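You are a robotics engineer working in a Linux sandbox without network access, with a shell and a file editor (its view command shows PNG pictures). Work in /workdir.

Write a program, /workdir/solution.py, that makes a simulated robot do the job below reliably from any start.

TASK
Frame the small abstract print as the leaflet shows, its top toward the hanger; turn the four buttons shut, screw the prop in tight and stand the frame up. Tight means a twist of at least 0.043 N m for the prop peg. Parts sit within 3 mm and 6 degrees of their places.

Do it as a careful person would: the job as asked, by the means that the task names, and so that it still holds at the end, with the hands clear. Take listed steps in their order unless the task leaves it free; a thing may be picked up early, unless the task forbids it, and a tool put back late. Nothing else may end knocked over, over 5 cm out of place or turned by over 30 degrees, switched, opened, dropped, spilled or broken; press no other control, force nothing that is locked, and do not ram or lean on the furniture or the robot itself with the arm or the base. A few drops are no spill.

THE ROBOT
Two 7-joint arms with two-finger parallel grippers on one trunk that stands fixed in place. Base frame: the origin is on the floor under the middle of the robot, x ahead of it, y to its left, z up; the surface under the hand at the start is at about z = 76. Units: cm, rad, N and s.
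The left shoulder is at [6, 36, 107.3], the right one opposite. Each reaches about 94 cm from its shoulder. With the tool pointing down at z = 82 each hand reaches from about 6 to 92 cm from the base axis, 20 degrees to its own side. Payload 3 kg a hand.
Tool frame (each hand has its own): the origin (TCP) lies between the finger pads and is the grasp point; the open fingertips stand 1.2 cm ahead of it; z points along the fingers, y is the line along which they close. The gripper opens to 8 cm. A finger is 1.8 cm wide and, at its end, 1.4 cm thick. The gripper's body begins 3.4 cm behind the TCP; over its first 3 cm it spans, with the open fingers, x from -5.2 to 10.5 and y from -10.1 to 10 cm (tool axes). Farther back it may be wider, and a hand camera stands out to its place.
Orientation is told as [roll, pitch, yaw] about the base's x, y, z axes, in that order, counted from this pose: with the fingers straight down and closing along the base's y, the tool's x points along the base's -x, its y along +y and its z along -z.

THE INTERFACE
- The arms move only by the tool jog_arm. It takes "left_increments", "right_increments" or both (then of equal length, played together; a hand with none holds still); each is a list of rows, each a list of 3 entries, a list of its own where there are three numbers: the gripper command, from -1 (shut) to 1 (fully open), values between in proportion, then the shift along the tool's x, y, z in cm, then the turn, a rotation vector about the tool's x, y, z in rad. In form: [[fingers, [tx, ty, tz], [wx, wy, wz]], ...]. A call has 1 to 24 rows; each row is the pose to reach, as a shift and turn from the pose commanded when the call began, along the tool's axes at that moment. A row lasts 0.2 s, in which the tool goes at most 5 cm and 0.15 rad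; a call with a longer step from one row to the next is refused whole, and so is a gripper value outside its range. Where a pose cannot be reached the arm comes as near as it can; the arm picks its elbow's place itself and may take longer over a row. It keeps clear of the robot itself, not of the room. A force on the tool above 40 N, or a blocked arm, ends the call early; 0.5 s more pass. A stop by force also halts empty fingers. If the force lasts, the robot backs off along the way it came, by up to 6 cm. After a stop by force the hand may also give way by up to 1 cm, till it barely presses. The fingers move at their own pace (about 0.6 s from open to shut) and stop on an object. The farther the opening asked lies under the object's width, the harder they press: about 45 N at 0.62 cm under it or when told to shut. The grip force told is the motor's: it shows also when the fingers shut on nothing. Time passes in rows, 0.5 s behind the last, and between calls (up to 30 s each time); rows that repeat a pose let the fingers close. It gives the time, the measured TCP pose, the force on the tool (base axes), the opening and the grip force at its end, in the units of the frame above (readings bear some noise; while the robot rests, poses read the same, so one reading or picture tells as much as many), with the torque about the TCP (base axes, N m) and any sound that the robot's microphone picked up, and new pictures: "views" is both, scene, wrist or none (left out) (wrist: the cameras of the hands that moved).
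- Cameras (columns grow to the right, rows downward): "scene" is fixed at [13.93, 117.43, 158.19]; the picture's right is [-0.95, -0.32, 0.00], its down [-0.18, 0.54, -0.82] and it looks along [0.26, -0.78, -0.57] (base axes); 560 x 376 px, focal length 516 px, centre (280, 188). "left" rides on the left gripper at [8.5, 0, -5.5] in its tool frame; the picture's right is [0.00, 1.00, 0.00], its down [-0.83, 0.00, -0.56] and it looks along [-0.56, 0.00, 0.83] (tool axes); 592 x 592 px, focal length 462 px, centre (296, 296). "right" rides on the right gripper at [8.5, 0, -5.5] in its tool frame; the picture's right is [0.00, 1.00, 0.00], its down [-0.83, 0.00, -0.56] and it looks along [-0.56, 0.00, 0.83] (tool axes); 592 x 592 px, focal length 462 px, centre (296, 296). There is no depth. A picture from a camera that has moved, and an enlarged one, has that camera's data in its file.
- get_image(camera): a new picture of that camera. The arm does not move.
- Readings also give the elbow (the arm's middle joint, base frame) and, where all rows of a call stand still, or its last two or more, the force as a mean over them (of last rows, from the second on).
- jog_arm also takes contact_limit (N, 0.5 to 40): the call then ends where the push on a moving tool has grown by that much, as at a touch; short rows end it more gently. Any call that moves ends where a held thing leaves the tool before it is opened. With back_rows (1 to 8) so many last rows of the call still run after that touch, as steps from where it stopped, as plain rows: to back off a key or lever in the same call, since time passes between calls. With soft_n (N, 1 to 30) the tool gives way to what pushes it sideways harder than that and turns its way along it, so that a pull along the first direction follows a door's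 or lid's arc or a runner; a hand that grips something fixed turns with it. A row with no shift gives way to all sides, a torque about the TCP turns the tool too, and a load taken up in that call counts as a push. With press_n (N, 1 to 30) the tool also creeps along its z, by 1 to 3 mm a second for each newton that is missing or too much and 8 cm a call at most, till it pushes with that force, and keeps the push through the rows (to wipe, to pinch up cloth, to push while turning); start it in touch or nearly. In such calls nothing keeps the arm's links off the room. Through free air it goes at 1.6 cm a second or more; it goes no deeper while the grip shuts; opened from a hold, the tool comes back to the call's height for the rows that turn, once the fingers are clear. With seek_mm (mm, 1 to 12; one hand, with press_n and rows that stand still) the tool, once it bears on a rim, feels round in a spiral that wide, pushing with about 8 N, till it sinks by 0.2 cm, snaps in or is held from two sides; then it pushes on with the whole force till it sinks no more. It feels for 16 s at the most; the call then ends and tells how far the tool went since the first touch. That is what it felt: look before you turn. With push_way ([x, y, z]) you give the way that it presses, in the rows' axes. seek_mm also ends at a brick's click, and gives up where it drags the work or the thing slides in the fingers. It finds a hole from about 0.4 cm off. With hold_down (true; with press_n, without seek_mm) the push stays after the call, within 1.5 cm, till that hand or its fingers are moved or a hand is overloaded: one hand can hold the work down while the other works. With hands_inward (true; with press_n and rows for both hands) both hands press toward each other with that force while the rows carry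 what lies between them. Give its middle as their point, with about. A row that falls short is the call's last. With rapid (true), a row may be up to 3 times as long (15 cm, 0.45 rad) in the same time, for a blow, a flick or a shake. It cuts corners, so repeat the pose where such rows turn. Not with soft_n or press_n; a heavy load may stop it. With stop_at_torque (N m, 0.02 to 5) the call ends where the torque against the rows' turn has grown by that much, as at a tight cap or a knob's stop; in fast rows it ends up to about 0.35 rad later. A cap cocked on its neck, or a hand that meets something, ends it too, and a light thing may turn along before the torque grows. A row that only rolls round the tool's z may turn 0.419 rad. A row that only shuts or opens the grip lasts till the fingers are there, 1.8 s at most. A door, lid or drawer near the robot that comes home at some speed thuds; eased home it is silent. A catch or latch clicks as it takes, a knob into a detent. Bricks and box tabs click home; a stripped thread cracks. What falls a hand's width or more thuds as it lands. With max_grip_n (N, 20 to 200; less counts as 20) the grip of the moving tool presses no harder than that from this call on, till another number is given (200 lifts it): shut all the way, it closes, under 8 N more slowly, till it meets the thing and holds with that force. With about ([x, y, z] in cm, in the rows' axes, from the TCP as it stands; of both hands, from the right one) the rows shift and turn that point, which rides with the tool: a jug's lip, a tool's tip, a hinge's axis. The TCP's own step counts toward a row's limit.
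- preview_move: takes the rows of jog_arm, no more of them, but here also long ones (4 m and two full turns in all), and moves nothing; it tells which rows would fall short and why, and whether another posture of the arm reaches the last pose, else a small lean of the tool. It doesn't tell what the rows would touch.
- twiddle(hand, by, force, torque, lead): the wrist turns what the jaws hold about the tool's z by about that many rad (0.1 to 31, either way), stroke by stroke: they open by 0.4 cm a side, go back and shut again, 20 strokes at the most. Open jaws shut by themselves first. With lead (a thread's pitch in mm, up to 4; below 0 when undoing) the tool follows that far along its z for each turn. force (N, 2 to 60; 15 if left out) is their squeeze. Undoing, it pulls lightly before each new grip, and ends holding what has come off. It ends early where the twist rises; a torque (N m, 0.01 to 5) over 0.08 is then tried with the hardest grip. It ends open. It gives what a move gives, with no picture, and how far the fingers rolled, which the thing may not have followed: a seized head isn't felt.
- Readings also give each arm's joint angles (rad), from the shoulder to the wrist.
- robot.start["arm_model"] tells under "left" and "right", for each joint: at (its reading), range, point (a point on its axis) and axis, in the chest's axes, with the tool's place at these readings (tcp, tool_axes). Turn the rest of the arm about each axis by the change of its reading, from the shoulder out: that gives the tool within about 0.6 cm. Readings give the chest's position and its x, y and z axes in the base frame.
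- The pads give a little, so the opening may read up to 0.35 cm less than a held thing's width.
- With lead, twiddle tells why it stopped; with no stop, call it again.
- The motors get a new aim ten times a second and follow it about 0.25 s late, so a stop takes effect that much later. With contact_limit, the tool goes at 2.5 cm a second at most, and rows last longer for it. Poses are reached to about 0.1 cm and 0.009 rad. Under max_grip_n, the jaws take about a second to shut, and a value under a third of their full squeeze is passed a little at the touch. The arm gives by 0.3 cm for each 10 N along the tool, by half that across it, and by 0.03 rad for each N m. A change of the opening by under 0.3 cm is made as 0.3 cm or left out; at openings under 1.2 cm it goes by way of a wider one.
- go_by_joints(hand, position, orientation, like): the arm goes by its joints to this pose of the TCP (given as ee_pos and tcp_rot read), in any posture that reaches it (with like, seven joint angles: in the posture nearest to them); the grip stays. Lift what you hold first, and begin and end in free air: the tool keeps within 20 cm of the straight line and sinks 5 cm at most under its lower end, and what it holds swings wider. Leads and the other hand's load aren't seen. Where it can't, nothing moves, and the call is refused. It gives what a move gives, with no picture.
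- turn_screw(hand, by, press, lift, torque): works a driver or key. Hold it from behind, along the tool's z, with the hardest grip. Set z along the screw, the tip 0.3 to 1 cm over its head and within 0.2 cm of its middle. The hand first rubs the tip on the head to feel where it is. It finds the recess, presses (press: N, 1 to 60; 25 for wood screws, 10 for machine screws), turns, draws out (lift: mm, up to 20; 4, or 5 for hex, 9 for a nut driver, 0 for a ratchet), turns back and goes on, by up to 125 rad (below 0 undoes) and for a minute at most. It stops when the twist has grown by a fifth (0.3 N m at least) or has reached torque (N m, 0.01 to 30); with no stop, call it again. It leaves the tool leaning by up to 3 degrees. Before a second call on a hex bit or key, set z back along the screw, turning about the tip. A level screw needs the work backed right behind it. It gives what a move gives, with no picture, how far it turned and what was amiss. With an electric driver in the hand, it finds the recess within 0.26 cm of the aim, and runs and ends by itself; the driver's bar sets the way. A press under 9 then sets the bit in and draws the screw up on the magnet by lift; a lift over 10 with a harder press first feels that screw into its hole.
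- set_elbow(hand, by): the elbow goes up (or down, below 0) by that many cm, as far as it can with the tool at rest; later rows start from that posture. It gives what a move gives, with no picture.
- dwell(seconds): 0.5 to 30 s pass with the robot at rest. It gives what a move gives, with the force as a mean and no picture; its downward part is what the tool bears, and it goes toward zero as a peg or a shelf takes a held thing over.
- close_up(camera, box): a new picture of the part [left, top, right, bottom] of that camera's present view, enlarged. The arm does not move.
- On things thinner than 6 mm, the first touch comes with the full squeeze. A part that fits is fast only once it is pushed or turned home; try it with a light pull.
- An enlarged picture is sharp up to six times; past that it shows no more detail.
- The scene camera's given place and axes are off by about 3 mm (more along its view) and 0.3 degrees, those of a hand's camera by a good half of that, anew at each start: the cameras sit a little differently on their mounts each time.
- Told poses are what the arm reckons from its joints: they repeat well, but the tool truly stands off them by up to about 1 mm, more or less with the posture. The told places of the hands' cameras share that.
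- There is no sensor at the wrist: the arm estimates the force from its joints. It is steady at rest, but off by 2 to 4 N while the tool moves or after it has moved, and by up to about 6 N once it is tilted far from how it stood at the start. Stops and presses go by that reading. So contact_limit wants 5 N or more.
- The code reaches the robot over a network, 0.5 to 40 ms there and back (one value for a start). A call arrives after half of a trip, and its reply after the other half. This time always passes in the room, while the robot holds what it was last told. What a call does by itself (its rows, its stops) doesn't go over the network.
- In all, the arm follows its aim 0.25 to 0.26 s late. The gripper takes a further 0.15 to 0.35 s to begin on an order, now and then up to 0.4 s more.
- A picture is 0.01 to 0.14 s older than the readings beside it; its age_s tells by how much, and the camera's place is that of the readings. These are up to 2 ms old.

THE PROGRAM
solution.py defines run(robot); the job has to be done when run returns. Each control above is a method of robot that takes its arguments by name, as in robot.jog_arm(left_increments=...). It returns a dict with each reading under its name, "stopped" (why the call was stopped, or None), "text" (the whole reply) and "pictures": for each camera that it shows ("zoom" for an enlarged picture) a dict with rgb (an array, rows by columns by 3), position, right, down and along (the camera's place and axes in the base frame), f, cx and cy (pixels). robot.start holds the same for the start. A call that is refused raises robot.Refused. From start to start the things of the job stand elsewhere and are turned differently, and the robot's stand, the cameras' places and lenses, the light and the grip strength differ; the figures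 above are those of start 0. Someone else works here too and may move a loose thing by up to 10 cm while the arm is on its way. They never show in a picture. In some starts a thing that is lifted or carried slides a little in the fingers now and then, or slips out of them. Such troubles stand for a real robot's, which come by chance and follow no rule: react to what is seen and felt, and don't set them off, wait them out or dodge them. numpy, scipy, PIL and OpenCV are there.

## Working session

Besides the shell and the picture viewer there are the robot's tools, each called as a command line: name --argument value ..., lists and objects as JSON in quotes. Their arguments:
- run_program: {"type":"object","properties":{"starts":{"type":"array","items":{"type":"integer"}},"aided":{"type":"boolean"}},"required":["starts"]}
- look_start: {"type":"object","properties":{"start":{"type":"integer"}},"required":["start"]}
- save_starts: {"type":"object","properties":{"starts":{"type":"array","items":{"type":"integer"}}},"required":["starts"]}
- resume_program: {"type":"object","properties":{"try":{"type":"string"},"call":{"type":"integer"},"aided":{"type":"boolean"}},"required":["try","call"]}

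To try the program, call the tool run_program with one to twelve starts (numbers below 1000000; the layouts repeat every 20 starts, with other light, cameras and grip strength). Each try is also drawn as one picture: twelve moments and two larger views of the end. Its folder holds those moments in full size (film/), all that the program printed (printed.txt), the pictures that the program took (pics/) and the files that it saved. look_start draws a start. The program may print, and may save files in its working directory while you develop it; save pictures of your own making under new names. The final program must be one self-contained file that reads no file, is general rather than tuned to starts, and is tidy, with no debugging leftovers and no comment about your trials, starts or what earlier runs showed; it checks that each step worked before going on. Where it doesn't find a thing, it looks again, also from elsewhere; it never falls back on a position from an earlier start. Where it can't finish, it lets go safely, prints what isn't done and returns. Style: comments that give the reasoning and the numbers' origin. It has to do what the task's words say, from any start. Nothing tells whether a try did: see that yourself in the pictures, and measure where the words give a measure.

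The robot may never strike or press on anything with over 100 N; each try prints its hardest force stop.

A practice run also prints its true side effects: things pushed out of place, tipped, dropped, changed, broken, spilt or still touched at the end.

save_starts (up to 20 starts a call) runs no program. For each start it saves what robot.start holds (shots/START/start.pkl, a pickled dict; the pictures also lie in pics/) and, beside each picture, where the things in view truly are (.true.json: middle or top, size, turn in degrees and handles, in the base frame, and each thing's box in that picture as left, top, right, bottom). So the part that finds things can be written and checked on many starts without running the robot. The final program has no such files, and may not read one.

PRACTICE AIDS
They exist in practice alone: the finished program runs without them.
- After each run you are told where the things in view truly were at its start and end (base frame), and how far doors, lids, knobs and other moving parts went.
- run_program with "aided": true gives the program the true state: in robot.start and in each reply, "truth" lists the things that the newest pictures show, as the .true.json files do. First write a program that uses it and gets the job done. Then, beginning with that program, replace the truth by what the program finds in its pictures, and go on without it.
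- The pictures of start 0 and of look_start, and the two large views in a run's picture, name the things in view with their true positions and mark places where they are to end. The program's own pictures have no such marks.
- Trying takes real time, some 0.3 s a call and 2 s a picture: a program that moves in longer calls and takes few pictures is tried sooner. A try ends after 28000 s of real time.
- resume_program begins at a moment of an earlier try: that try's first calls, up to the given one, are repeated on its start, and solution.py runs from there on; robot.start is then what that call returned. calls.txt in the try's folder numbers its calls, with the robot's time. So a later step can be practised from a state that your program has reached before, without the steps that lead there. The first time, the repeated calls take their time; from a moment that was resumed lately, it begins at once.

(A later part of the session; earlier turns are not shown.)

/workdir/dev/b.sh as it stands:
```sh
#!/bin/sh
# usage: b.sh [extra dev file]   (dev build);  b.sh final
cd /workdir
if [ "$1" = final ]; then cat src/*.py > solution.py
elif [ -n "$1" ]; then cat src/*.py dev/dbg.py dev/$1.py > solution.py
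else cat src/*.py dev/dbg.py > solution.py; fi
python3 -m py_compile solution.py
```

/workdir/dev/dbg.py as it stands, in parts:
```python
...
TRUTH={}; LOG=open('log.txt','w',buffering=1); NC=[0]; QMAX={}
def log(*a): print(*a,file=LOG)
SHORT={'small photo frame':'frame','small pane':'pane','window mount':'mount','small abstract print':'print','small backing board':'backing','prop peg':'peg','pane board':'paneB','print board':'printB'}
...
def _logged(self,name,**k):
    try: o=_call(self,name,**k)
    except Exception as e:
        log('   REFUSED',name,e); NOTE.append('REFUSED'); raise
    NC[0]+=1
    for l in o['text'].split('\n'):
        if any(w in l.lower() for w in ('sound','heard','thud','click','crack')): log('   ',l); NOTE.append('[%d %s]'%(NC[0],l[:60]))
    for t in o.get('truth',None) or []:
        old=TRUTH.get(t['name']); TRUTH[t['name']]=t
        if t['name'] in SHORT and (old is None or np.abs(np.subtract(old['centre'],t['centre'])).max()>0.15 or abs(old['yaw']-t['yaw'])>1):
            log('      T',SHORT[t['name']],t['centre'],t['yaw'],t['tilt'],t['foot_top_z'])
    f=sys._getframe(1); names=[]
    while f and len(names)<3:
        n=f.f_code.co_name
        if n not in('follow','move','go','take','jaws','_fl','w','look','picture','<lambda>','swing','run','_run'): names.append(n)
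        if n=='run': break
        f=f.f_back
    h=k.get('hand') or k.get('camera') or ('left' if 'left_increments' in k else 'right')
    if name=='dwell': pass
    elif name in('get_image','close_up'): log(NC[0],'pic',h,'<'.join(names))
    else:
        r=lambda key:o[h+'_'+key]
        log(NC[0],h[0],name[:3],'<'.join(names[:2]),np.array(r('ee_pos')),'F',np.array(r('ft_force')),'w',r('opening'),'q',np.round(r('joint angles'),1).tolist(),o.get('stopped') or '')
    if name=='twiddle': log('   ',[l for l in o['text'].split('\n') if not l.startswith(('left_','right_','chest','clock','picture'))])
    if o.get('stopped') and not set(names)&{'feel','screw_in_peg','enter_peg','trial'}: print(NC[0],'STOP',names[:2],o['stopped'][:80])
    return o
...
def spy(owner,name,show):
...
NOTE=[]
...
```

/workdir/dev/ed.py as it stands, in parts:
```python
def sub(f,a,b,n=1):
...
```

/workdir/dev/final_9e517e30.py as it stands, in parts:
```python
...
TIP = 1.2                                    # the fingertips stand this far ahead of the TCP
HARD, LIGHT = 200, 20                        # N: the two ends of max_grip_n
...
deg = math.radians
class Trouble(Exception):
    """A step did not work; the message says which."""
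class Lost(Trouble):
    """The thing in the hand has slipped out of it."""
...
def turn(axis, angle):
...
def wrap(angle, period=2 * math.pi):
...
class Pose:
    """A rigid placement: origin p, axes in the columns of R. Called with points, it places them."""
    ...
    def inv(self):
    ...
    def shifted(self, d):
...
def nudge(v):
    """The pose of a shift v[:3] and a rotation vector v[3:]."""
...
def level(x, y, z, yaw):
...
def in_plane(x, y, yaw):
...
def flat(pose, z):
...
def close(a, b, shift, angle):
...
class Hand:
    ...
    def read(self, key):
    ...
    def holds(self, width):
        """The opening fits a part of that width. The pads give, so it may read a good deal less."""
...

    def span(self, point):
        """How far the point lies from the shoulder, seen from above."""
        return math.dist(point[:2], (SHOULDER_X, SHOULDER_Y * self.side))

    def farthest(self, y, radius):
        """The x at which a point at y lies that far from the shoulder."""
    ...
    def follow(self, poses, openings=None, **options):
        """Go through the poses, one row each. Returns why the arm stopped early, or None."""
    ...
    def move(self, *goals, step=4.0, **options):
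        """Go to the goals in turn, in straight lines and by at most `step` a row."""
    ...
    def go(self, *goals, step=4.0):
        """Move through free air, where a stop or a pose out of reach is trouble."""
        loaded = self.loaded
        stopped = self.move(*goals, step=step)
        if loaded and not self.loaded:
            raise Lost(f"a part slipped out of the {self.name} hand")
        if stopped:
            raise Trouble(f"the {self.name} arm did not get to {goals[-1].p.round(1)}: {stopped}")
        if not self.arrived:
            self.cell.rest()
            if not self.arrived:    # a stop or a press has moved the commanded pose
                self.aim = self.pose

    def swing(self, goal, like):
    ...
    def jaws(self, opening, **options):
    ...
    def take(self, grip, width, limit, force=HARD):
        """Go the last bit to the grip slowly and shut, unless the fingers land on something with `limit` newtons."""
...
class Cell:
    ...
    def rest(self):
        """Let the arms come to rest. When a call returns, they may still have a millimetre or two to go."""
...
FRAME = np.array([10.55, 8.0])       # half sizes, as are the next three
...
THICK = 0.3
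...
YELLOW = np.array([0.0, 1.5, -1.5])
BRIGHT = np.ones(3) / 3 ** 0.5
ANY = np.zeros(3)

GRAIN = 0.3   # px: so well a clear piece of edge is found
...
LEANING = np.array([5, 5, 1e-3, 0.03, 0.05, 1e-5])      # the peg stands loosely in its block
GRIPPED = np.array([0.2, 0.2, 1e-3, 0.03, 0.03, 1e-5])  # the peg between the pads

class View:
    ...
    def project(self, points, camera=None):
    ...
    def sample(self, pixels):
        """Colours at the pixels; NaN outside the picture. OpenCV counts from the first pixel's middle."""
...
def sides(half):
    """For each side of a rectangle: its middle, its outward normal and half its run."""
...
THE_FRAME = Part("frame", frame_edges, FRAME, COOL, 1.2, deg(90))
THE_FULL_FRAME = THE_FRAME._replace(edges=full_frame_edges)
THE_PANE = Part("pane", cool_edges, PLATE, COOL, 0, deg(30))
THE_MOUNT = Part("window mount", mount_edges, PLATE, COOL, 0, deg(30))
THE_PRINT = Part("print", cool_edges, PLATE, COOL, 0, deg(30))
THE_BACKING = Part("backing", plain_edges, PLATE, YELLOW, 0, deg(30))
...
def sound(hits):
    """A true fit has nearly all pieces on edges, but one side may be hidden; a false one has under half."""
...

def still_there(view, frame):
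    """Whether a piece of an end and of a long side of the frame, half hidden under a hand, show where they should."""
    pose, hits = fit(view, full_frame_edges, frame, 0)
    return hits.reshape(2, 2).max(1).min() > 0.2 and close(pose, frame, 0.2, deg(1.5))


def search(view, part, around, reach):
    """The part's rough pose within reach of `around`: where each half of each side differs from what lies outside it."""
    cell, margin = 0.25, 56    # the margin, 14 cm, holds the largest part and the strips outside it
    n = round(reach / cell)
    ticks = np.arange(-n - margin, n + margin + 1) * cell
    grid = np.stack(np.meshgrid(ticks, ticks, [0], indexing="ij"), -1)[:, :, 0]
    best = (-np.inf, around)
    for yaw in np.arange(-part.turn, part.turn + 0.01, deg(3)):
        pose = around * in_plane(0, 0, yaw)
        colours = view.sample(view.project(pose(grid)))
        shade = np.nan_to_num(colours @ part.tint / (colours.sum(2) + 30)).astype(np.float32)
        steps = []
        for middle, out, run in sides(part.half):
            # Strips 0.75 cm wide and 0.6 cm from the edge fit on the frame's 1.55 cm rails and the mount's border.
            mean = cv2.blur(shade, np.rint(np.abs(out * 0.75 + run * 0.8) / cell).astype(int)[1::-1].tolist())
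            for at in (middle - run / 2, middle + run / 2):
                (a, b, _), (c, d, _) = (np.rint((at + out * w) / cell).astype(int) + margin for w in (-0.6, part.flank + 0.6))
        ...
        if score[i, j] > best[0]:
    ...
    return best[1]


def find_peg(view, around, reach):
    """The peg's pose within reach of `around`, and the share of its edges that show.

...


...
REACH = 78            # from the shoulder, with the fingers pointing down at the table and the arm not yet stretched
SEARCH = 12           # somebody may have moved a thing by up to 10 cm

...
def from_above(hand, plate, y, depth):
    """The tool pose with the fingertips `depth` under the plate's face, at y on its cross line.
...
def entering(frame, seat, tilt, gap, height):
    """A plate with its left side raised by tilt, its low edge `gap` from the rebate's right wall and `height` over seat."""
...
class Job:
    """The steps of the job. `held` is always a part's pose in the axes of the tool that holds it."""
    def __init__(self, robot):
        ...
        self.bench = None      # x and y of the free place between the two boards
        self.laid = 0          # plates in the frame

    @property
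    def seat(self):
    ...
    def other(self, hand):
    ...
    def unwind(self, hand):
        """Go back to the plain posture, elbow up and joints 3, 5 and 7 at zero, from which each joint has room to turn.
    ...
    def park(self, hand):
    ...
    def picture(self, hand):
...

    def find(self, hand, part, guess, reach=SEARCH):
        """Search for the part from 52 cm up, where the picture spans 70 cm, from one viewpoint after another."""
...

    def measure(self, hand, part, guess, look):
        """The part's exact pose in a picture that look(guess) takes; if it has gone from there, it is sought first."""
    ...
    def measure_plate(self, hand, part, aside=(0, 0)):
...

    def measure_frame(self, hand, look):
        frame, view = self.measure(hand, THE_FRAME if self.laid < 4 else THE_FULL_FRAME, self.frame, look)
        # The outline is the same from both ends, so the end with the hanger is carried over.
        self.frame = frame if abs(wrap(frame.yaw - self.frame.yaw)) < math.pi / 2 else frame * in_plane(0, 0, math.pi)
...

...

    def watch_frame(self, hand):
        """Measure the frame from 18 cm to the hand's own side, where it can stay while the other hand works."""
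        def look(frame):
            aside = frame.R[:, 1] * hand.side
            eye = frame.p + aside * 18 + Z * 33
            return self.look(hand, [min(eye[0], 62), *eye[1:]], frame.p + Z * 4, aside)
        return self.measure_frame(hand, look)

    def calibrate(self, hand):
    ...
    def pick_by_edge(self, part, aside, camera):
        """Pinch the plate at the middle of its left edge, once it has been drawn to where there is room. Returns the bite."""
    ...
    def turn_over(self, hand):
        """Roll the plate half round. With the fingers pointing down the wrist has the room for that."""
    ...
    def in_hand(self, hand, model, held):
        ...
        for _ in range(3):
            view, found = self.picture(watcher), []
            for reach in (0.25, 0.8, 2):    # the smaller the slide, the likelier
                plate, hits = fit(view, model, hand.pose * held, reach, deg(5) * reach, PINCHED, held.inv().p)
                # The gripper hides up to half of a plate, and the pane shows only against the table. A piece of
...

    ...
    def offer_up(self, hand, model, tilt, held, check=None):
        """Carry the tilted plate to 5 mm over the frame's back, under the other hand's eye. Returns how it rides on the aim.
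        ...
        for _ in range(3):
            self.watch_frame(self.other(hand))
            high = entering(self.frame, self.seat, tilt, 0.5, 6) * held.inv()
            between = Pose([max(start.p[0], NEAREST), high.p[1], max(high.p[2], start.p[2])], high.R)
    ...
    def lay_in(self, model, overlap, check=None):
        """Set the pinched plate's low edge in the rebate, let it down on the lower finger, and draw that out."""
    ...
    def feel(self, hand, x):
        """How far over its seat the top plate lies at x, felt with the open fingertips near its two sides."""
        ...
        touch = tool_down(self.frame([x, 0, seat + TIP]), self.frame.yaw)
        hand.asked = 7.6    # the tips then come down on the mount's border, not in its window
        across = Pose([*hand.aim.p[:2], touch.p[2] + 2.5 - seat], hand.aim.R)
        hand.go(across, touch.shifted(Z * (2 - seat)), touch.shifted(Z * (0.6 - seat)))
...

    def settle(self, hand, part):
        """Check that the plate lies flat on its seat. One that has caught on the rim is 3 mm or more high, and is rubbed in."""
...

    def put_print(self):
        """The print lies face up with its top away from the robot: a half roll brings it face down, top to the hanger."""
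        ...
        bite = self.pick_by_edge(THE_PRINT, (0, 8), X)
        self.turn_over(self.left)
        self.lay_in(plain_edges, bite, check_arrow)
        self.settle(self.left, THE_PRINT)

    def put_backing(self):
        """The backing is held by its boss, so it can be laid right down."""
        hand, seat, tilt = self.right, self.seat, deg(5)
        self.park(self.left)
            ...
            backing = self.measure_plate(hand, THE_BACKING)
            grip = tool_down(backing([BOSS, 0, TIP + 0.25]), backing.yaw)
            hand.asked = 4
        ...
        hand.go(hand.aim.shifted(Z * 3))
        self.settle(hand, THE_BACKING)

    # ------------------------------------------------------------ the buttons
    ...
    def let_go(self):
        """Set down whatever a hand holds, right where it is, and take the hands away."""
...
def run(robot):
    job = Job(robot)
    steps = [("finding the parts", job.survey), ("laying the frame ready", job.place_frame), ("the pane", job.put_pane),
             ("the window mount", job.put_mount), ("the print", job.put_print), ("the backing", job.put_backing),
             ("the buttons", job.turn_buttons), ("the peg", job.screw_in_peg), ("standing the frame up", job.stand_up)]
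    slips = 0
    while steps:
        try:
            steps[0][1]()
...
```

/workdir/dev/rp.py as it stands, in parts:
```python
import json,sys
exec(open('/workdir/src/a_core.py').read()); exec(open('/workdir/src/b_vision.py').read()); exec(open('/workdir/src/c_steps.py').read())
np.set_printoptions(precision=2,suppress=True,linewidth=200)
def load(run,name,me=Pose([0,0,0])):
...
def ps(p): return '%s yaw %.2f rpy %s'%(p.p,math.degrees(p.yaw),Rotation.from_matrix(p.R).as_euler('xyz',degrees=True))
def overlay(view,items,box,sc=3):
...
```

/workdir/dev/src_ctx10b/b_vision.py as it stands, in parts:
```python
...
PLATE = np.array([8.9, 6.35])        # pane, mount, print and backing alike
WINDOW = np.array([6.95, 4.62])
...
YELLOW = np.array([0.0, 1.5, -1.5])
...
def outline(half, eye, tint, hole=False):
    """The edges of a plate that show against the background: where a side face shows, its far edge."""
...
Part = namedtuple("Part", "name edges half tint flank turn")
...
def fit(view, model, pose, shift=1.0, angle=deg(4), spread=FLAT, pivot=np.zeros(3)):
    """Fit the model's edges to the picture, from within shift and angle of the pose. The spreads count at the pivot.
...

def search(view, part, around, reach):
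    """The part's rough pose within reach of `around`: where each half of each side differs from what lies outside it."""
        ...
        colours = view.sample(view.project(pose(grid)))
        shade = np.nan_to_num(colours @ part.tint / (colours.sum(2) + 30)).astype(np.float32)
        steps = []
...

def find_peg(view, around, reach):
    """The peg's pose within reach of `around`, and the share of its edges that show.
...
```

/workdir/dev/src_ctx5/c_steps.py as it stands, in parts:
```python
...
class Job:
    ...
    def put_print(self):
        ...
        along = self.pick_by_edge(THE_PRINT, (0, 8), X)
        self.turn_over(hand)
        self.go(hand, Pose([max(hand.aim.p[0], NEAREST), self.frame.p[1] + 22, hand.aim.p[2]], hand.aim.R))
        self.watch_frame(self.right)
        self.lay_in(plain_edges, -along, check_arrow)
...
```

View /workdir/dev/m.png

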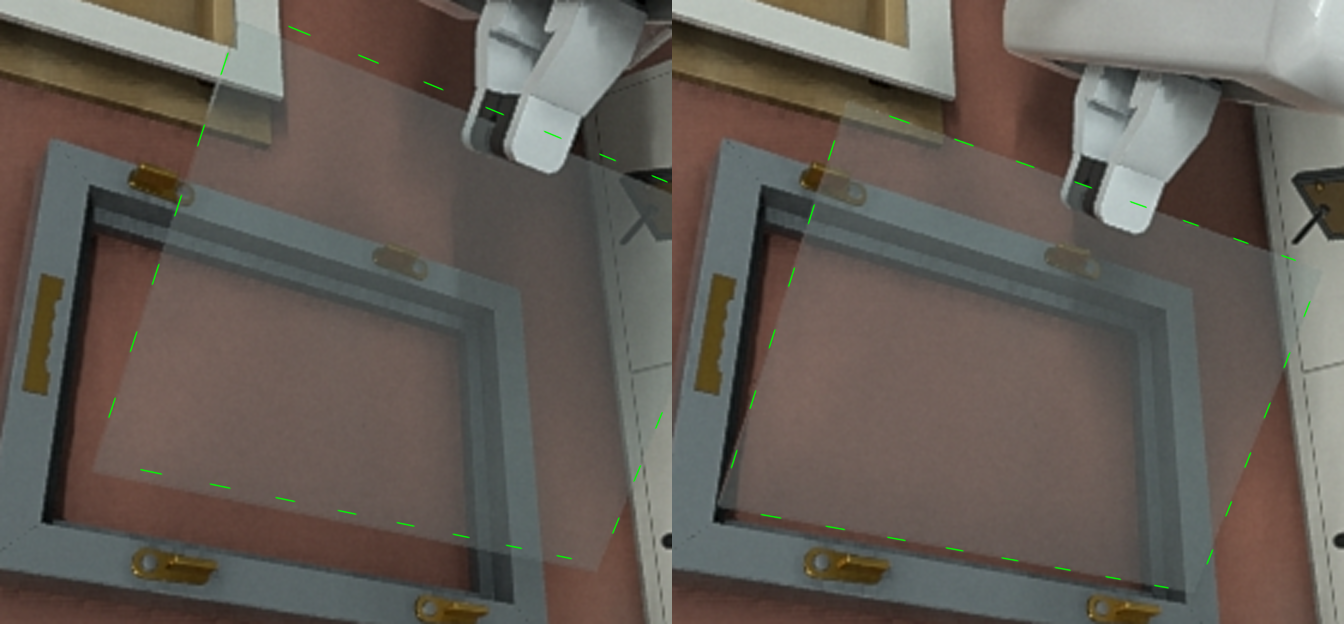

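```bash
cd /workdir; ls runs/*/log.txt | wc -l; ls runs/082_start149/pics | head -5; cat > dev/slides.py <<'E'
import glob,re,numpy as np
for f in sorted(glob.glob('/workdir/runs/*/log.txt')):
    L=open(f).read().split('\n'); out=[]
    for i,l in enumerate(L):
        if 'pic' in l and 'in_hand' in l:
            fs=[]
            for m in L[i+1:i+4]:
                g=re.match(r'\s+fit (\w+) \[.*?\] \S+ d \[(.*?)\] \[(.*?)\] \[(.*?)\]',m)
                if g and 'frame' not in g[1]: fs.append((np.mean(np.fromstring(g[4],sep=' '))-0.05*len(fs),g[1],np.fromstring(g[2],sep=' '),np.fromstring(g[3],sep=' ')))
            if fs:
                s,n,d,r=max(fs,key=lambda x:x[0])
                if np.abs(d).max()>0.28 or np.abs(r).max()>1.5: out.append('%s:%s%s %s r%s'%(l.split()[0],n[:5],'L' if 'line_up' in l else '',d.round(1),r.round(0)))
        if 'left the tool' in l: out.append(l.split()[0]+' LEFT '+l.split()[3])
    if out: print(f.split('/')[-2],'; '.join(out)[:330])
E
python3 dev/slides.py 2>/dev/null | tail -50
```

```text
109
000_left.json
000_left.png
000_right.json
000_right.png
000_scene.json
034_start4 133:plain [0.3 0.1 0.1] r[ 0.  0. -0.]
035_start2 73:cool_ [-0.3 -0.6 -0.1] r[ 1.  0. -0.]; 130:plain [ 0.4 -0.  -0. ] r[0. 0. 0.]; 166:backi [ 0.2  0.5 -0. ] r[ 0. -4. -0.]; 168:backiL [-0.7 -0.   0.1] r[ 1. -0.  1.]; 170:backiL [ 0.6 -0.1 -0.5] r[-2. -1. -1.]
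036_start1 169:backiL [-0.8 -0.   0. ] r[ 0. -0.  0.]; 171:backiL [ 0.7 -0.  -0. ] r[-0.  0. -0.]
036_start3 73:cool_ [-0.3 -0.   0. ] r[ 0. -0.  0.]
037_start10 145:plain [ 0.  -0.4  0.1] r[ 0.  0. -0.]
037_start11 128:plain [ 0.3 -0.   0.1] r[ 0.  0. -0.]
037_start7 130:plain [ 0.3 -0.1  0.1] r[ 1. -0.  0.]
037_start8 131:plain [ 0.1 -0.4  0.1] r[0. 0. 1.]
039_start33 73:cool_ [-0.4 -0.1  0. ] r[ 0.  0. -0.]
039_start35 77:cool_L [-0.  -2.2  0. ] r[-1.  0. -0.]
039_start36 128:plain [ 0.3  0.1 -0. ] r[ 1.  0. -0.]; 171:backiL [-0.9 -0.1 -0.1] r[-1.  0. -0.]; 173:backiL [ 0.8  0.  -0. ] r[ 0. -1.  0.]
040_start20 127:plain [ 0.3 -0.   0.1] r[ 1. -0. -0.]
040_start29 99:mount [-0.   0.2 -0.4] r[1. 0. 0.]; 131:plain [-0.3  0.  -0. ] r[-0.  0. -3.]
040_start32 167:backiL [-0.9  0.  -0. ] r[-0. -0.  0.]; 169:backiL [ 0.8 -0.  -0. ] r[ 0. -0.  0.]
040_start34 135:plain [-0.8 -0.1  0.1] r[ 0.  0. -6.]
040_start35 97:mount [-0.1 -0.2 -0.4] r[ 1. -0. -0.]
043_start49 73:cool_ [-0.2 -0.8 -0.2] r[2. 0. 1.]; 99:mount [-0.1  0.1 -0.4] r[1. 0. 0.]; 129:plain [ 0.2 -0.6 -0.1] r[0. 0. 2.]; 168:backi [ 0.2  0.5 -0.1] r[ 0. -4. -0.]; 170:backiL [-0.8 -0.   0.1] r[ 1. -0.  1.]; 172:backiL [ 0.8 -0.  -0. ] r[-0.  0. -1.]; 174:backiL [-0.8  0.1  0.2] r[ 1. -0.  0.]
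043_start50 127:plain [ 0.3 -0.   0. ] r[ 1. -0. -0.]
043_start57 169:backiL [-0.8 -0.  -0. ] r[-0.  0. -0.]; 171:backiL [ 0.8  0.  -0. ] r[ 0. -0.  0.]
043_start58 128:plain [0.3 0.1 0. ] r[ 0. -0. -0.]
051_start41 75:cool_ [-0.2 -0.6 -0. ] r[ 0.  0. -0.]; 160:plain [ 0.1  0.  -0. ] r[0. 0. 2.]
051_start42 73:cool_ [-0.2 -0.3  0. ] r[ 1. -0.  0.]
051_start44 164:backi [-0.2 -0.2 -0.4] r[-2. -0.  1.]
051_start45 135:plain [ 0.3  0.2 -0. ] r[ 0. -0.  0.]
051_start53 164:backiL [-0.9  0.  -0. ] r[-0. -0. -0.]; 166:backiL [ 0.9 -0.   0. ] r[ 0. -0.  0.]
051_start59 133:plain [ 0.3 -0.   0.1] r[ 1. -0.  0.]; 172:backi [-0.3 -0.2 -0.4] r[-2. -1. -0.]
051_start72 73:cool_ [-0.  -0.5 -0. ] r[ 1. -0.  0.]
056_start41 19 LEFT trial; 58 LEFT trial; 123 LEFT trial
057_start41 32 LEFT trial; 58 LEFT trial; 142 LEFT trial; 155 LEFT trial; 168 LEFT trial; 194 LEFT trial
058_start41 84 LEFT trial; 123 LEFT trial
060_start41 144:plain [ 0.6  0.1 -0. ] r[ 0. -0. -0.]
060_start61 144:plain [0.5 0.2 0.1] r[ 0. -0. -0.]; 181:backiL [-0.9 -0.  -0. ] r[-0. -0.  0.]; 183:backiL [0.8 0.  0. ] r[ 0. -0. -0.]
060_start65 146:plain [ 0.6 -0.3 -0. ] r[ 0.  0. -0.]; 189:backiL [-1.  -0.1 -0.2] r[-1.  0. -0.]
060_start69 137:plain [ 0.3  0.3 -0. ] r[-0.  0.  0.]; 180:backiL [-1.  -0.1 -0.2] r[-2. -1.  0.]
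060_start73 134:plain [ 0.3 -0.2 -0. ] r[ 1. -0.  0.]
060_start77 140:plain [0.5 0.1 0.1] r[ 0. -0. -0.]
061_start69 137:plain [ 0.3 -1.  -0.1] r[-0.  0.  1.]
061_start73 99:cool_ [-0.1 -0.7  0. ] r[ 2. -2.  1.]; 171:plain [ 0.3 -0.2  0.1] r[ 0. -0.  0.]; 208:backiL [-0.8 -0.  -0. ] r[-0. -0.  0.]; 210:backiL [ 0.7  0.  -0. ] r[-0. -0.  0.]; 212:backiL [-0.8 -0.  -0.1] r[-0.  0. -0.]; 214:backiL [-1.   0.3 -0. ] r[ 1. -3. -0.]; 216:backiL [2.1 0.  0.1] r[ 1. -0.  0.]
062_start73 79:cool_ [-0.1 -0.6  0. ] r[ 0. -0. -0.]
063_start73 179:plain [ 0.3 -0.8  0. ] r[ 0. -0. -1.]; 221:backi [ 0.2  0.4 -0. ] r[ 0. -3.  0.]; 224:backiL [-0.8 -0.   0. ] r[ 1. -0.  0.]; 227:backiL [ 0.8 -0.  -0. ] r[-0.  0. -0.]
063_start77 175:plain [0.4 0.1 0.1] r[-0.  0.  0.]
064_start72 127:mount [-0.1  0.  -0.4] r[ 1. -3. -0.]; 170:plain [-0.1 -0.9  0. ] r[ 0. -0.  0.]
064_start73 99:cool_ [-0.  -0.8 -0. ] r[ 0.  0. -0.]; 170:plain [ 0.3 -0.2 -0. ] r[ 1.  0. -0.]; 209:backi [ 0.   0.2 -0.5] r[-0. -4.  0.]
073_start108 189:plain [0.3 0.  0. ] r[ 0. -0.  0.]
074_start103 262:backi [-0.   0.2 -0.4] r[-0. -3.  0.]
074_start115 195:plain [-0.2 -0.7  0. ] r[0. 0. 1.]
082_start140 100:cool_ [-0.2 -0.4 -0.1] r[ 1. -0.  0.]; 176:plain [-0.3 -0.8 -0.1] r[ 0.  0. -2.]
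082_start149 135 LEFT put_mount; 186:plain [ 0.3 -0.6  0. ] r[-0.  0.  0.]
```

```bash
cd /workdir; for f in runs/0[4-8]*/log.txt; do z=$(grep "r jog enter_peg" $f | tail -1 | sed 's/.*\[\(.*\)\] F.*/\1/' | awk '{print $3}'); [ -n "$z" ] && echo -n "$(echo $f | cut -d/ -f2 | sed 's/_start/:/')=$z "; done; echo; grep -A14 "pic right.*pick_peg" runs/082_start140/log.txt | cut -c1-170 | head -16; grep -B1 -A4 "pic left peg_miss" runs/082_start140/log.txt | cut -c1-150 | tail -14; ls runs/082_start140/pics/*.png | tail -12 | xargs -n1 basename | tr '\n' ' '
```

```text
061:69=86.26 063:61=86.18 063:73=86.28 063:77=86.32 064:49=86.28 064:57=86.28 064:72=86.23 064:73=86.24 067:108=86.25 082:140=86.27 082:149=86.25 
301 pic right pick_peg<screw_in_peg
    fit peg_edges [ 58.8  -14.41  76.6 ] 0.00 d [ 0.03 -0.4  -0.  ] [-0.08 -0.13 -0.  ] [1. 1. 1.]
    fit peg_edges [ 58.8  -14.4   76.59] -0.00 d [-0.34 -0.39 -0.  ] [-0.08  3.85  0.  ] [1. 1. 1.]
    fit peg_edges [ 58.79 -14.39  76.58] 0.00 d [ 0.41 -0.38 -0.  ] [-0.04 -4.1  -0.  ] [1. 1. 1.]
302 r jog pick_peg<screw_in_peg [ 58.85 -14.43  86.45] F [-0.8  0.1  0.6] w 3.98 q [0.4, 0.4, -0.1, 2.1, 0.0, 0.6, 0.4] 
303 r jog pick_peg<screw_in_peg [ 58.79 -14.45  83.92] F [-1.9 -1.7 -1.4] w 3.98 q [0.4, 0.4, -0.1, 2.1, 0.0, 0.6, 0.4] 
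304 r jog pick_peg<screw_in_peg [ 58.78 -14.45  83.93] F [-1.9 -1.5 -1.1] w 1.14 q [0.4, 0.4, -0.1, 2.1, 0.0, 0.6, 0.4] 
      T peg [58.8, -14.5, 87.7] -89.0 1 [83.6, 91.8]
305 r jog pick_peg<screw_in_peg [ 58.77 -14.42  90.91] F [ 0.4 -1.8 -1.1] w 1.14 q [0.4, 0.3, -0.1, 2.1, 0.0, 0.7, 0.4] 
306 l jog measure<measure_frame [ 45.32  28.47 101.24] F [ 3.7  1.  -0.5] w 2.02 q [-0.2, -0.2, -0.0, 2.6, 1.2, 1.3, 0.7] 
308 pic left measure<measure_frame<watch_frame
    fit full_frame_edges [47.06 12.21 78.2 ] 5.94 d [0.05 0.04 0.  ] [ 0.   -0.    0.02] [1. 1. 1. 1.]
      T peg [54.3, 12.8, 87.7] -104.0 0 [83.6, 91.9]
309 r jog enter_peg<screw_in_peg [54.27 12.92 90.95] F [ 0.9 -0.6  1. ] w 1.14 q [0.8, 0.6, 0.0, 1.6, -0.0, 0.9, 1.1] 
      T peg [54.3, 12.9, 84.6] -104.0 0 [80.4, 88.7]
--
315 r jog enter_peg<screw_in_peg [54.22 13.   87.74] F [-1.   0.5 -0.9] w 1.14 q [0.8, 0.6, 0.0, 1.6, -0.0, 0.8, 1.1] 
317 pic left peg_miss<enter_peg<screw_in_peg
    fit boss_edges [54.3  13.03 79.15] -0.00 d [ 0.03  0.07 -0.  ] [-0. -0. -0.] [1.  1.  1.  0.5]
    fit shank_edges [54.69 12.34 80.4 ] -15.18 d [ 0.61 -0.49 -0.  ] [-0.03  0.07 -0.  ] [0.5 1. ]
319 pic right peg_miss<enter_peg<screw_in_peg
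    fit boss_edges [54.24 13.09 79.15] 0.00 d [-0.03  0.12  0.  ] [-0. -0.  0.] [0.67 1.   1.   1.  ]
--
321 r jog enter_peg<screw_in_peg [54.26 13.04 86.27] F [-1.8 -2.3  6.2] w 1.14 q [0.8, 0.7, 0.0, 1.6, -0.0, 0.8, 1.1] 
323 pic left peg_miss<enter_peg<screw_in_peg
    fit boss_edges [54.36 13.08 79.15] 0.00 d [ 0.09  0.11 -0.  ] [-0. -0.  0.] [1.   1.   1.   0.25]
    fit shank_edges [54.71 12.41 78.96] -15.18 d [ 0.59 -0.52  0.  ] [-0.06  0.15  0.  ] [0.5 1. ]
325 pic right peg_miss<enter_peg<screw_in_peg
    fit boss_edges [54.27 13.14 79.15] 0.00 d [ 0.    0.18 -0.  ] [ 0. -0.  0.] [1.  1.  0.8 1. ]
338_left.png 344_right.png 352_left.png 356_left.png 358_right.png 361_left.png 363_right.png 367_left.png 369_right.png 382_left.png 393_right.png 406_right.png 
```

```bash
cd /workdir; cat > dev/r2.py <<'E'
exec(open('/workdir/dev/rp.py').read())
ims=[]
for R,names,at in (('082_start140',('356_left','358_right','367_left','369_right'),[54.3,13.0,81]),):
  for n in names:
    v=load(R,n); c=v.project(np.array(at)).astype(int)
    ims.append(overlay(v,[],(c[0]-55,c[1]-75,c[0]+55,c[1]+65),3))
cv2.imwrite('/workdir/dev/m.png',np.hstack(ims))
E
python3 dev/r2.py
```

```text
(no output)
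```

View /workdir/dev/m.png

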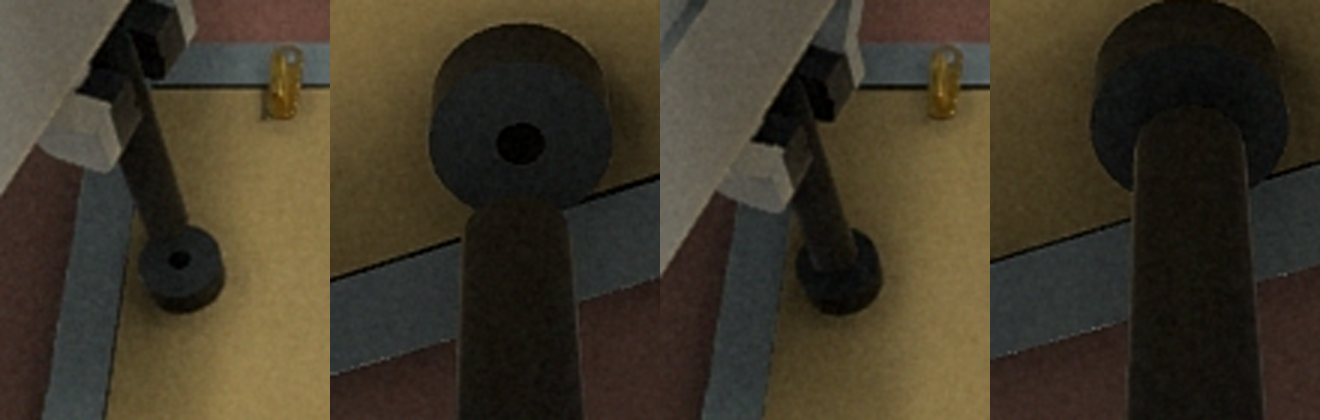

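```bash
cd /workdir; cat > dev/ask.py <<'E'
GREEN=np.array([0,1.0,0])*1.5
def pale_edges(eye): return outline(PLATE,eye,GREEN)
def pale_mount(eye): return outline(PLATE,eye,GREEN)+outline(WINDOW,eye,GREEN,hole=True)
def tan_edges(eye): return outline(PLATE,eye,YELLOW)
src=open('/workdir/src/b_vision.py').read()
i=src.index('def search(');j=src.index('def find_peg')
exec(src[i:j].replace('def search(','def search2(').replace('colours @ part.tint / (colours.sum(2) + 30)','np.log(colours + 10) @ part.tint'))
ASKEW=np.array([5,5,0.5,0.05,0.05,1])
def find_askew(view,model,tint,frame):
    rough=search2(view,Part('',model,PLATE,tint,0,deg(21)),frame.shifted(Z*0.3),5)
    fits=[fit(view,model,rough*Pose(Z*dz,turn(X,deg(r))@turn(Y,deg(p))),0.7,deg(3),ASKEW) for dz in(-0.4,0.4) for r in(-10,-5,0,5,10) for p in(-3,3)]
    return rough,max(fits,key=lambda f:f[1].mean())
E
cat > dev/r3.py <<'E'
exec(open('/workdir/dev/rp.py').read()); exec(open('/workdir/dev/ask.py').read())
import time
ims=[]
for R,n,fr,model in(('081_start149','157_left',(76.3,3,7),pale_edges),('081_start149','193_left',(75.7,4.2,7),pale_edges),('078_start109','171_right',(78,5.2,0),pale_mount),('081_start140','185_left',(58.4,13.4,0),pale_mount)):
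    v=load(R,n); f,h=fit(v,full_frame_edges,level(fr[0],fr[1],78.2,deg(fr[2]))); t=time.time()
    ro,(p,hh)=find_askew(v,model,GREEN,f)
    print(n,ps(f),h,'\n   rough',ps(f.inv()*ro),'\n   ',ps(f.inv()*p),hh,p.p,'%.1fs'%(time.time()-t))
    c=np.clip(v.project(f.p).astype(int),140,450); ims.append(overlay(v,[(model,p,(0,255,0))],(c[0]-140,c[1]-140,c[0]+140,c[1]+140),1.2))
cv2.imwrite('/workdir/dev/m.png',np.hstack(ims))
E
python3 dev/r3.py
```

```text
157_left [76.62  3.35 78.2 ] yaw 7.12 rpy [-0.    0.    7.12] [1. 1. 1. 1.] 
   rough [2.14 1.24 0.3 ] yaw -15.00 rpy [  0.   0. -15.] 
    [2.05 0.96 0.43] yaw -13.23 rpy [  4.09   1.41 -13.23] [1. 1. 1. 1.] [78.53  4.56 78.63] 0.7s
193_left [75.58  4.24 78.2 ] yaw 6.81 rpy [-0.    0.    6.81] [1. 1. 1. 1.] 
   rough [1.  1.  0.3] yaw 0.00 rpy [0. 0. 0.] 
    [-0.1   1.47 -0.03] yaw 0.66 rpy [0.89 7.13 0.66] [1.   1.   0.88 0.5 ] [75.3   5.69 78.17] 0.9s
171_right [77.89  5.05 78.2 ] yaw 0.58 rpy [-0.   -0.    0.58] [0.75 1.   0.7  1.  ] 
   rough [-0.25 -1.    0.3 ] yaw 0.00 rpy [-0.  0.  0.] 
    [ 0.04 -0.17 -0.03] yaw -0.27 rpy [-4.09 -0.19 -0.27] [0.9  0.8  0.86 0.93] [77.93  4.88 78.17] 0.9s
185_left [58.36 13.49 78.2 ] yaw -0.20 rpy [-0.  -0.  -0.2] [1. 1. 1. 1.] 
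   rough [-0.5  0.5  0.3] yaw 0.00 rpy [0. 0. 0.] 
    [ 0.05  0.13 -0.12] yaw -0.11 rpy [ 3.57  0.38 -0.11] [1.  0.9 1.  1. ] [58.41 13.62 78.08] 1.2s
```

View /workdir/dev/m.png

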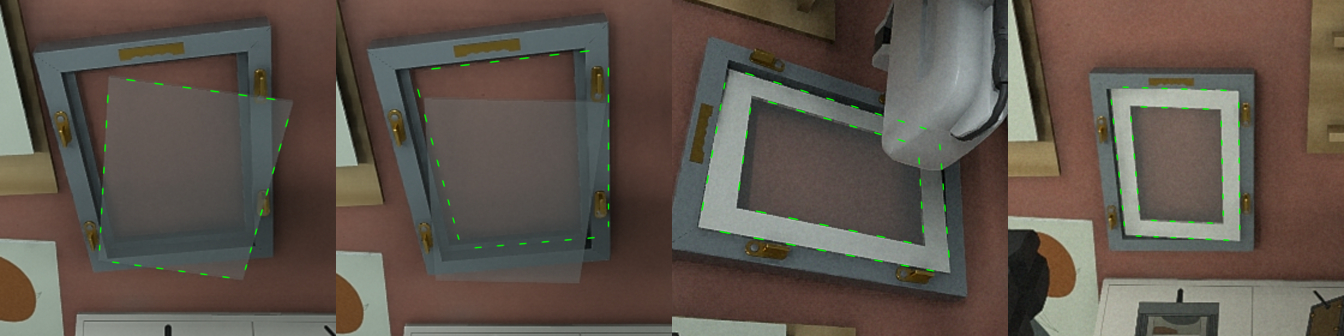

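```bash
cd /workdir; cat dev/ed.py; cat > /tmp/e.py <<'E'
exec(open('/workdir/dev/ed.py').read())
# --- Lost detection
sub(A,'''        stopped = self.move(*goals, step=step)
        if loaded and not self.loaded:
            raise Lost(f"a part slipped out of the {self.name} hand")
        if stopped:
            raise Trouble(f"the {self.name} arm did not get to {goals[-1].p.round(1)}: {stopped}")
        if not self.arrived:
            self.cell.rest()
            if not self.arrived:    # a stop or a press has moved the commanded pose
                self.aim = self.pose
''','''        stopped = self.move(*goals, step=step)
        if stopped or not self.arrived:
            self.cell.rest()    # emptied fingers also take a second to shut
        if loaded:
            self.check_load()
        if stopped:
            raise Trouble(f"the {self.name} arm did not get to {goals[-1].p.round(1)}: {stopped}")
        if not self.arrived:    # a stop or a press has moved the commanded pose
            self.aim = self.pose
''')
sub(A,'''    def span(self, point):''','''    def check_load(self):
        if not self.loaded:
            raise Lost(f"a part slipped out of the {self.name} hand")

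    def span(self, point):''')
# --- vision
sub(B,'''BRIGHT = np.ones(3) / 3 ** 0.5
''','''BRIGHT = np.ones(3) / 3 ** 0.5
GREEN = np.array([0.0, 1.5, 0.0])    # the one colour in which the pane is lighter than both the frame and the table
''')
sub(B,'''GRIPPED =''','''ASKEW = np.array([5, 5, 0.5, 0.05, 0.05, 1])            # a plate on the frame's rim or buttons
GRIPPED =''')
sub(B,'''        colours = view.sample(view.project(pose(grid)))
        shade = np.nan_to_num(colours @ part.tint / (colours.sum(2) + 30)).astype(np.float32)
''','''        shade = np.nan_to_num(np.log((view.sample(view.project(pose(grid))) + 10) / 100) @ part.tint).astype(np.float32)
''')
sub(B,'''def find_peg(''','''def find_newcomer(view, frame, earlier, earlier_frame, part):
    """The pose of a plate that has come to lie anyhow on the frame since the earlier view, or None.

    The view is divided by the earlier one, laid over it frame on frame. That wipes out the frame's own edges,
    which are stronger than the pane's.
    """
    corners = np.array([middle + np.cross(Z, out) * np.linalg.norm(run) for middle, out, run in sides(FRAME)])
    overlay = cv2.getPerspectiveTransform(*np.float32([earlier.project(earlier_frame(corners)), view.project(frame(corners))]))
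    view.rgb = 100 * (view.rgb + 10) / (cv2.warpPerspective(earlier.rgb, overlay, view.rgb.shape[1::-1]) + 10)
    tint = YELLOW if part is THE_BACKING else GREEN
    rough = search(view, part._replace(tint=tint), frame.shifted(Z * THICK), 6)
    # With one side on the buttons and the other in the rebate it tilts by 10 degrees; with one end in it, by 4.
    guesses = [rough * nudge([0, 0, z, deg(roll), deg(pitch), 0]) for z in (-0.5, 0.5) for roll in range(-10, 11, 5) for pitch in (-3, 3)]
    pose, hits = max((fit(view, lambda eye: outline(PLATE, eye, tint), guess, spread=ASKEW) for guess in guesses),
                     key=lambda found: found[1].mean())
    return pose if sound(hits) else None


def find_peg(''')
# --- steps
sub(C,'''        self.laid = 0          # plates in the frame
''','''        self.laid = 0          # plates in the frame
        self.earlier = None    # the last view of the frame without the plate that is on its way, and the frame's pose in it
''')
sub(C,'''    def measure_frame(self, hand, look):
        frame, view = self.measure(hand, THE_FRAME if self.laid < 4 else THE_FULL_FRAME, self.frame, look)
''','''    def measure_frame(self, hand, look, part=THE_FULL_FRAME):
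        frame, view = self.measure(hand, part, self.frame, look)
''')
sub(C,'''    def watch_frame(self, hand):
        """Measure the frame from 18 cm to the hand's own side, where it can stay while the other hand works."""
        def look(frame):
            aside = frame.R[:, 1] * hand.side
            eye = frame.p + aside * 18 + Z * 33
            return self.look(hand, [min(eye[0], 62), *eye[1:]], frame.p + Z * 4, aside)
        return self.measure_frame(hand, look)
''','''    def watch_frame(self, hand, part=THE_FULL_FRAME):
        return self.measure_frame(hand, lambda frame: self.look_across(hand, frame), part)
''')
sub(C,'''    def find(self, hand, part''','''    def look_across(self, hand, frame):
        """A picture from 18 cm to the hand's own side of the frame, where it can stay while the other hand works."""
        aside = frame.R[:, 1] * hand.side
        eye = frame.p + aside * 18 + Z * 33
        return self.look(hand, [min(eye[0], 62), *eye[1:]], frame.p + Z * 4, aside)

    def find(self, hand, part''')
sub(C,'''            view, found = self.picture(watcher), []
''','''            view, found = self.picture(watcher), []
            hand.check_load()
''')
sub(C,'''            self.watch_frame(self.other(hand))
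            high =''','''            self.earlier = self.watch_frame(self.other(hand), THE_FRAME), self.frame
            high =''')
i=open(C).read()
a=i.index('    def settle(');b=i.index('    def put_print(')
open(C,'w').write(i[:a]+'''    def spot(self, hand, part):
        """Where the plate lies on the frame, as the other hand sees it, or None."""
        self.park(hand)
        view = self.look_across(self.other(hand), self.frame)
        frame, hits = fit(view, full_frame_edges, self.frame)
        if cornered(hits) > 0.7:    # the plate may hide the other two sides
            self.frame = frame
        else:
            view = self.watch_frame(self.other(hand))
        return find_newcomer(view, self.frame, *self.earlier, part)

    def coax(self, hand, part):
        """Slide a plate that lies askew on the frame to within 3 mm of its place. Returns whether it was seen there at all."""
        for attempt in range(6):
            plate = self.spot(hand, part)
            if plate is None or close(flat(plate, 0), flat(self.frame, 0), 0.3, deg(1.5)):
                return plate is not None or attempt > 0
            # The fingertips come down square on the plate, where it is over the frame's opening and within reach.
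            x = min(plate.inv()(self.frame.p)[0], hand.farthest(plate.p[1], REACH) - plate.p[0])
            touch = from_above(hand, plate * in_plane(np.clip(x, -5, 3), 0, 0), 0, 0)
            hand.asked = SPREAD_TIPS
            hand.go(touch.shifted(Z * 8), touch.shifted(Z * 1))
            hand.follow([touch.shifted(Z * z) for z in np.arange(0.9, -0.5, -0.1)], contact_limit=5)
            way = flat(self.frame, 0) * flat(plate, 0).inv()
            hand.move(way * hand.pose, step=0.15, press_n=6)
            hand.aim = hand.pose
            hand.go(hand.aim.shifted(Z * 10))
        return True

    def settle(self, hand, part):
        """Check that the plate lies flat on its seat. One that has caught on the rim is 3 mm or more high, and is rubbed in."""
        self.laid += 1
        for _ in range(5):
            ends = min(4.5, hand.farthest(self.frame.p[1], REACH) - self.frame.p[0]), -4.5    # short of the boss
            bottom, top = (self.feel(hand, x) for x in ends)
            seated = max(bottom, top) < 0.18
            if not seated and max(bottom, top) + self.seat < THICK + 0.2:    # any higher, it is on a button
                # It is rubbed toward the wall at which it went in, 1 cm away from its higher end, and to and fro.
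                # Aimed 2 mm low, the tips press with 7 N, and they do not follow the plate when it sinks in.
                away = math.copysign(1, top - bottom)
                rub = (0, 0), (0, -0.6), (away, -0.6), (away, 0.3), (away, -0.2)
                hand.move(*[hand.pose.shifted(self.frame.R @ [dx, dy, -0.2]) for dx, dy in rub], step=0.15)
            hand.go(hand.aim.shifted(Z * 10))
            if seated:
                return
            # It may be too far off for that, or the frame may have shifted, so that a finger has felt its rail.
            self.coax(hand, part)
        raise Trouble(f"the {part.name} does not lie flat in the frame")

    def put(self, hand, part, bring):
        """Bring the plate into the frame. If it slips out on the way, it is sought on the frame, and then on its rails."""
        for _ in range(3):
            self.earlier = None
            try:
                bring(hand)
            except Lost:
                self.let_go()
                if not (self.earlier and self.coax(hand, part)):
                    continue
            return self.settle(hand, part)
        raise Trouble(f"the {part.name} keeps slipping out of the hand")

    # ------------------------------------------------------------ the four plates
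    def bring_pane(self, hand):
        # It is looked at from the front right, which keeps the hand away from the tall things behind it.
        self.lay_in(cool_edges, self.pick_by_edge(THE_PANE, (-12, -12), -X))

    def bring_mount(self, hand):
        """The mount is held across its border, one finger through the window, and lightly, since it is card."""
        seat, tilt = self.seat, deg(12)
        border = PLATE[1] - WINDOW[1]
        self.unwind(hand)
        for _ in range(3):
            mount = self.measure_plate(hand, THE_MOUNT)
            grip = from_above(hand, mount, PLATE[1] - border / 2, 1.5)    # high on the pads, so that it has room to slide
            hand.asked = 3.2
            hand.go(grip.shifted(Z * 8), grip.shifted(Z * 2.4))
            hand.take(grip, border, 8, LIGHT)
            hand.move(grip.shifted(Z * 6), step=1.5)
            if hand.holds(border):
                break
        else:
            raise Trouble("the window mount could not be picked up")
        held = self.offer_up(hand, mount_edges, tilt, grip.inv() * mount)
        # The low edge goes in and up to the wall; then the held one comes down till the outer finger is 2 mm over the frame.
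        tips = -held.inv()(Z * TIP)[2] - THICK
        low = math.asin((tips + 0.2 - seat) / (2 * PLATE[1]))
        stages = (tilt, 0.4, 0.1), (tilt, 0.05, 0.1), (low, 0, 0.05)
        hand.move(*[entering(self.frame, seat, *stage) * held.inv() for stage in stages], step=0.25)
        hand.jaws(3.2)
        hand.go(hand.aim.shifted(Z * 3))

'''+i[b:])
sub(C,'''    def put_print(self):''','''    def bring_print(self, hand):''')
sub(C,'''        self.turn_over(self.left)
        self.lay_in(plain_edges, bite, check_arrow)
        self.settle(self.left, THE_PRINT)
''','''        self.turn_over(hand)
        self.lay_in(plain_edges, bite, check_arrow)
''')
sub(C,'''    def put_backing(self):''','''    def bring_backing(self, hand):''')
sub(C,"hand, seat, tilt = self.right, self.seat, deg(5)","seat, tilt = self.seat, deg(5)")
sub(C,"TIP + 0.25]), backing.yaw)","TIP + 0.1]), backing.yaw)")
sub(C,'''        self.settle(hand, THE_BACKING)
''','')
sub(C,"        hand.asked = 7.6    # the tips then come down on the mount's border, not in its window\n","        hand.asked = SPREAD_TIPS\n")
sub(C,"SEARCH = 12 ","SPREAD_TIPS = 7.6     # at this opening the fingertips come down on the mount's border, not in its window\nSEARCH = 12 ")
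sub(C,'''    steps = [("finding the parts", job.survey), ("laying the frame ready", job.place_frame), ("the pane", job.put_pane),
             ("the window mount", job.put_mount), ("the print", job.put_print), ("the backing", job.put_backing),
''','''    steps = [("finding the parts", job.survey), ("laying the frame ready", job.place_frame),
             ("the pane", lambda: job.put(job.left, THE_PANE, job.bring_pane)),
             ("the window mount", lambda: job.put(job.left, THE_MOUNT, job.bring_mount)),
             ("the print", lambda: job.put(job.left, THE_PRINT, job.bring_print)),
             ("the backing", lambda: job.put(job.right, THE_BACKING, job.bring_backing)),
''')
sub(B,'''def still_there(view, frame):
    """Whether a piece of an end and of a long side of the frame, half hidden under a hand, show where they should."""
    pose, hits = fit(view, full_frame_edges, frame, 0)
    return hits.reshape(2, 2).max(1).min() > 0.2 and''','''def cornered(hits):
    """How well an end and a long side show, which is enough to place a rectangle."""
    return min(hits[:2].max(), hits[2:].max())


def still_there(view, frame):
    """Whether the frame, half hidden under a hand, shows where it should."""
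    pose, hits = fit(view, full_frame_edges, frame, 0)
    return cornered(hits) > 0.2 and''')
E
python3 /tmp/e.py
cat > dev/drop.py <<'E'

# ---- dev: let each plate fall from a random pose over the frame; stop after the backing
RNG=[None]
_lu0=Job.line_up
def _drop(self,hand,model,place,held):
    if RNG[0] is None: RNG[0]=np.random.default_rng(int(abs(self.cell.robot.start['right_ee_pos'][0])*100)+SEED)
    g=RNG[0]; pinched=self.laid in(0,2)
    d=in_plane(g.normal()*0.5,g.normal()*0.8+(1.0 if pinched else 0),deg(g.normal()*3)); h=g.uniform(0.8,4.5)
    p=(self.frame*d*self.frame.inv()*place).shifted(Z*h)
    hand.go(p*held.inv()); hand.jaws(4); self.cell.rest(); hand.jaws(0); self.cell.rest()
    NOTE.append('\n|drop%d'%self.laid)
    if hand.loaded: hand.jaws(5); hand.move(hand.aim.shifted(-hand.aim.R[:,2]*3)); hand.jaws(0); self.cell.rest()
    hand.check_load()
SEED=0
Job.line_up=_drop
def _end(self): raise Trouble('end of test')
Job.turn_buttons=_end
E
cat >> dev/dbg.py <<'E'
def _sp(r,self,hand,part):
    t=TRUTH.get([k for k,v in SHORT.items() if v==part.name.split()[-1]][0]); f=TRUTH.get('small photo frame'); s=''
    if t and f:
        fy=wrap(deg(f['yaw']-90),math.pi); d=level(*f['centre'][:2],78.05,fy).inv()(t['centre'])
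        s='T(%.1f %.1f %.1f y%.0f t%.0f)'%(*d,math.degrees(wrap(deg(t['yaw']-f['yaw']),math.pi)),t['tilt'])
    if r is None: s+='None'
    else:
        d=self.frame.inv()*r; e=Rotation.from_matrix(d.R).as_euler('xyz',degrees=True); s+='(%.1f %.1f %.1f y%.0f r%.0f p%.0f)'%(*d.p,e[2],e[0],e[1])
    NOTE.append(s); log('    spot',s)
spy(Job,'spot',_sp)
_fn=find_newcomer
def find_newcomer(view,frame,earlier,ef,part):
    global fit
    pickle.dump((dict(view.__dict__,told=(view.told.p,view.told.R),camera=(view.camera.p,view.camera.R),rgb=view.rgb.astype(np.uint8)),(frame.p,frame.R),dict(earlier.__dict__,told=(earlier.told.p,earlier.told.R),camera=(earlier.camera.p,earlier.camera.R),rgb=earlier.rgb.astype(np.uint8)),(ef.p,ef.R),part.name,dict(TRUTH)),open('new%03d.pkl'%NC[0],'wb'))
    k=fit; fit=_fit
    try: return _fn(view,frame,earlier,ef,part)
    finally: fit=k
E
sed -i "s/{'feel','screw_in_peg','enter_peg','trial'}/{'feel','screw_in_peg','enter_peg','trial','coax'}/" dev/dbg.py
dev/b.sh drop; python3 dev/lint.py 2>&1 | tail -5
```

```text
def sub(f,a,b,n=1):
    f='/workdir/'+f; s=open(f).read(); assert s.count(a)>=1,(f,a); assert n!=1 or s.count(a)==1,('many',a); open(f,'w').write(s.replace(a,b))
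def between(f,a,b,new):
    f='/workdir/'+f; s=open(f).read(); i=s.index(a); j=s.index(b,i+1); open(f,'w').write(s[:i]+new+s[j:])
A,B,C='src/a_core.py','src/b_vision.py','src/c_steps.py'
local unused _sp {'hand'}
local unused _drop {'model'}
local unused bring_pane {'hand'}
self calls not methods: {'frame'}
lines 1490 longest 355
```

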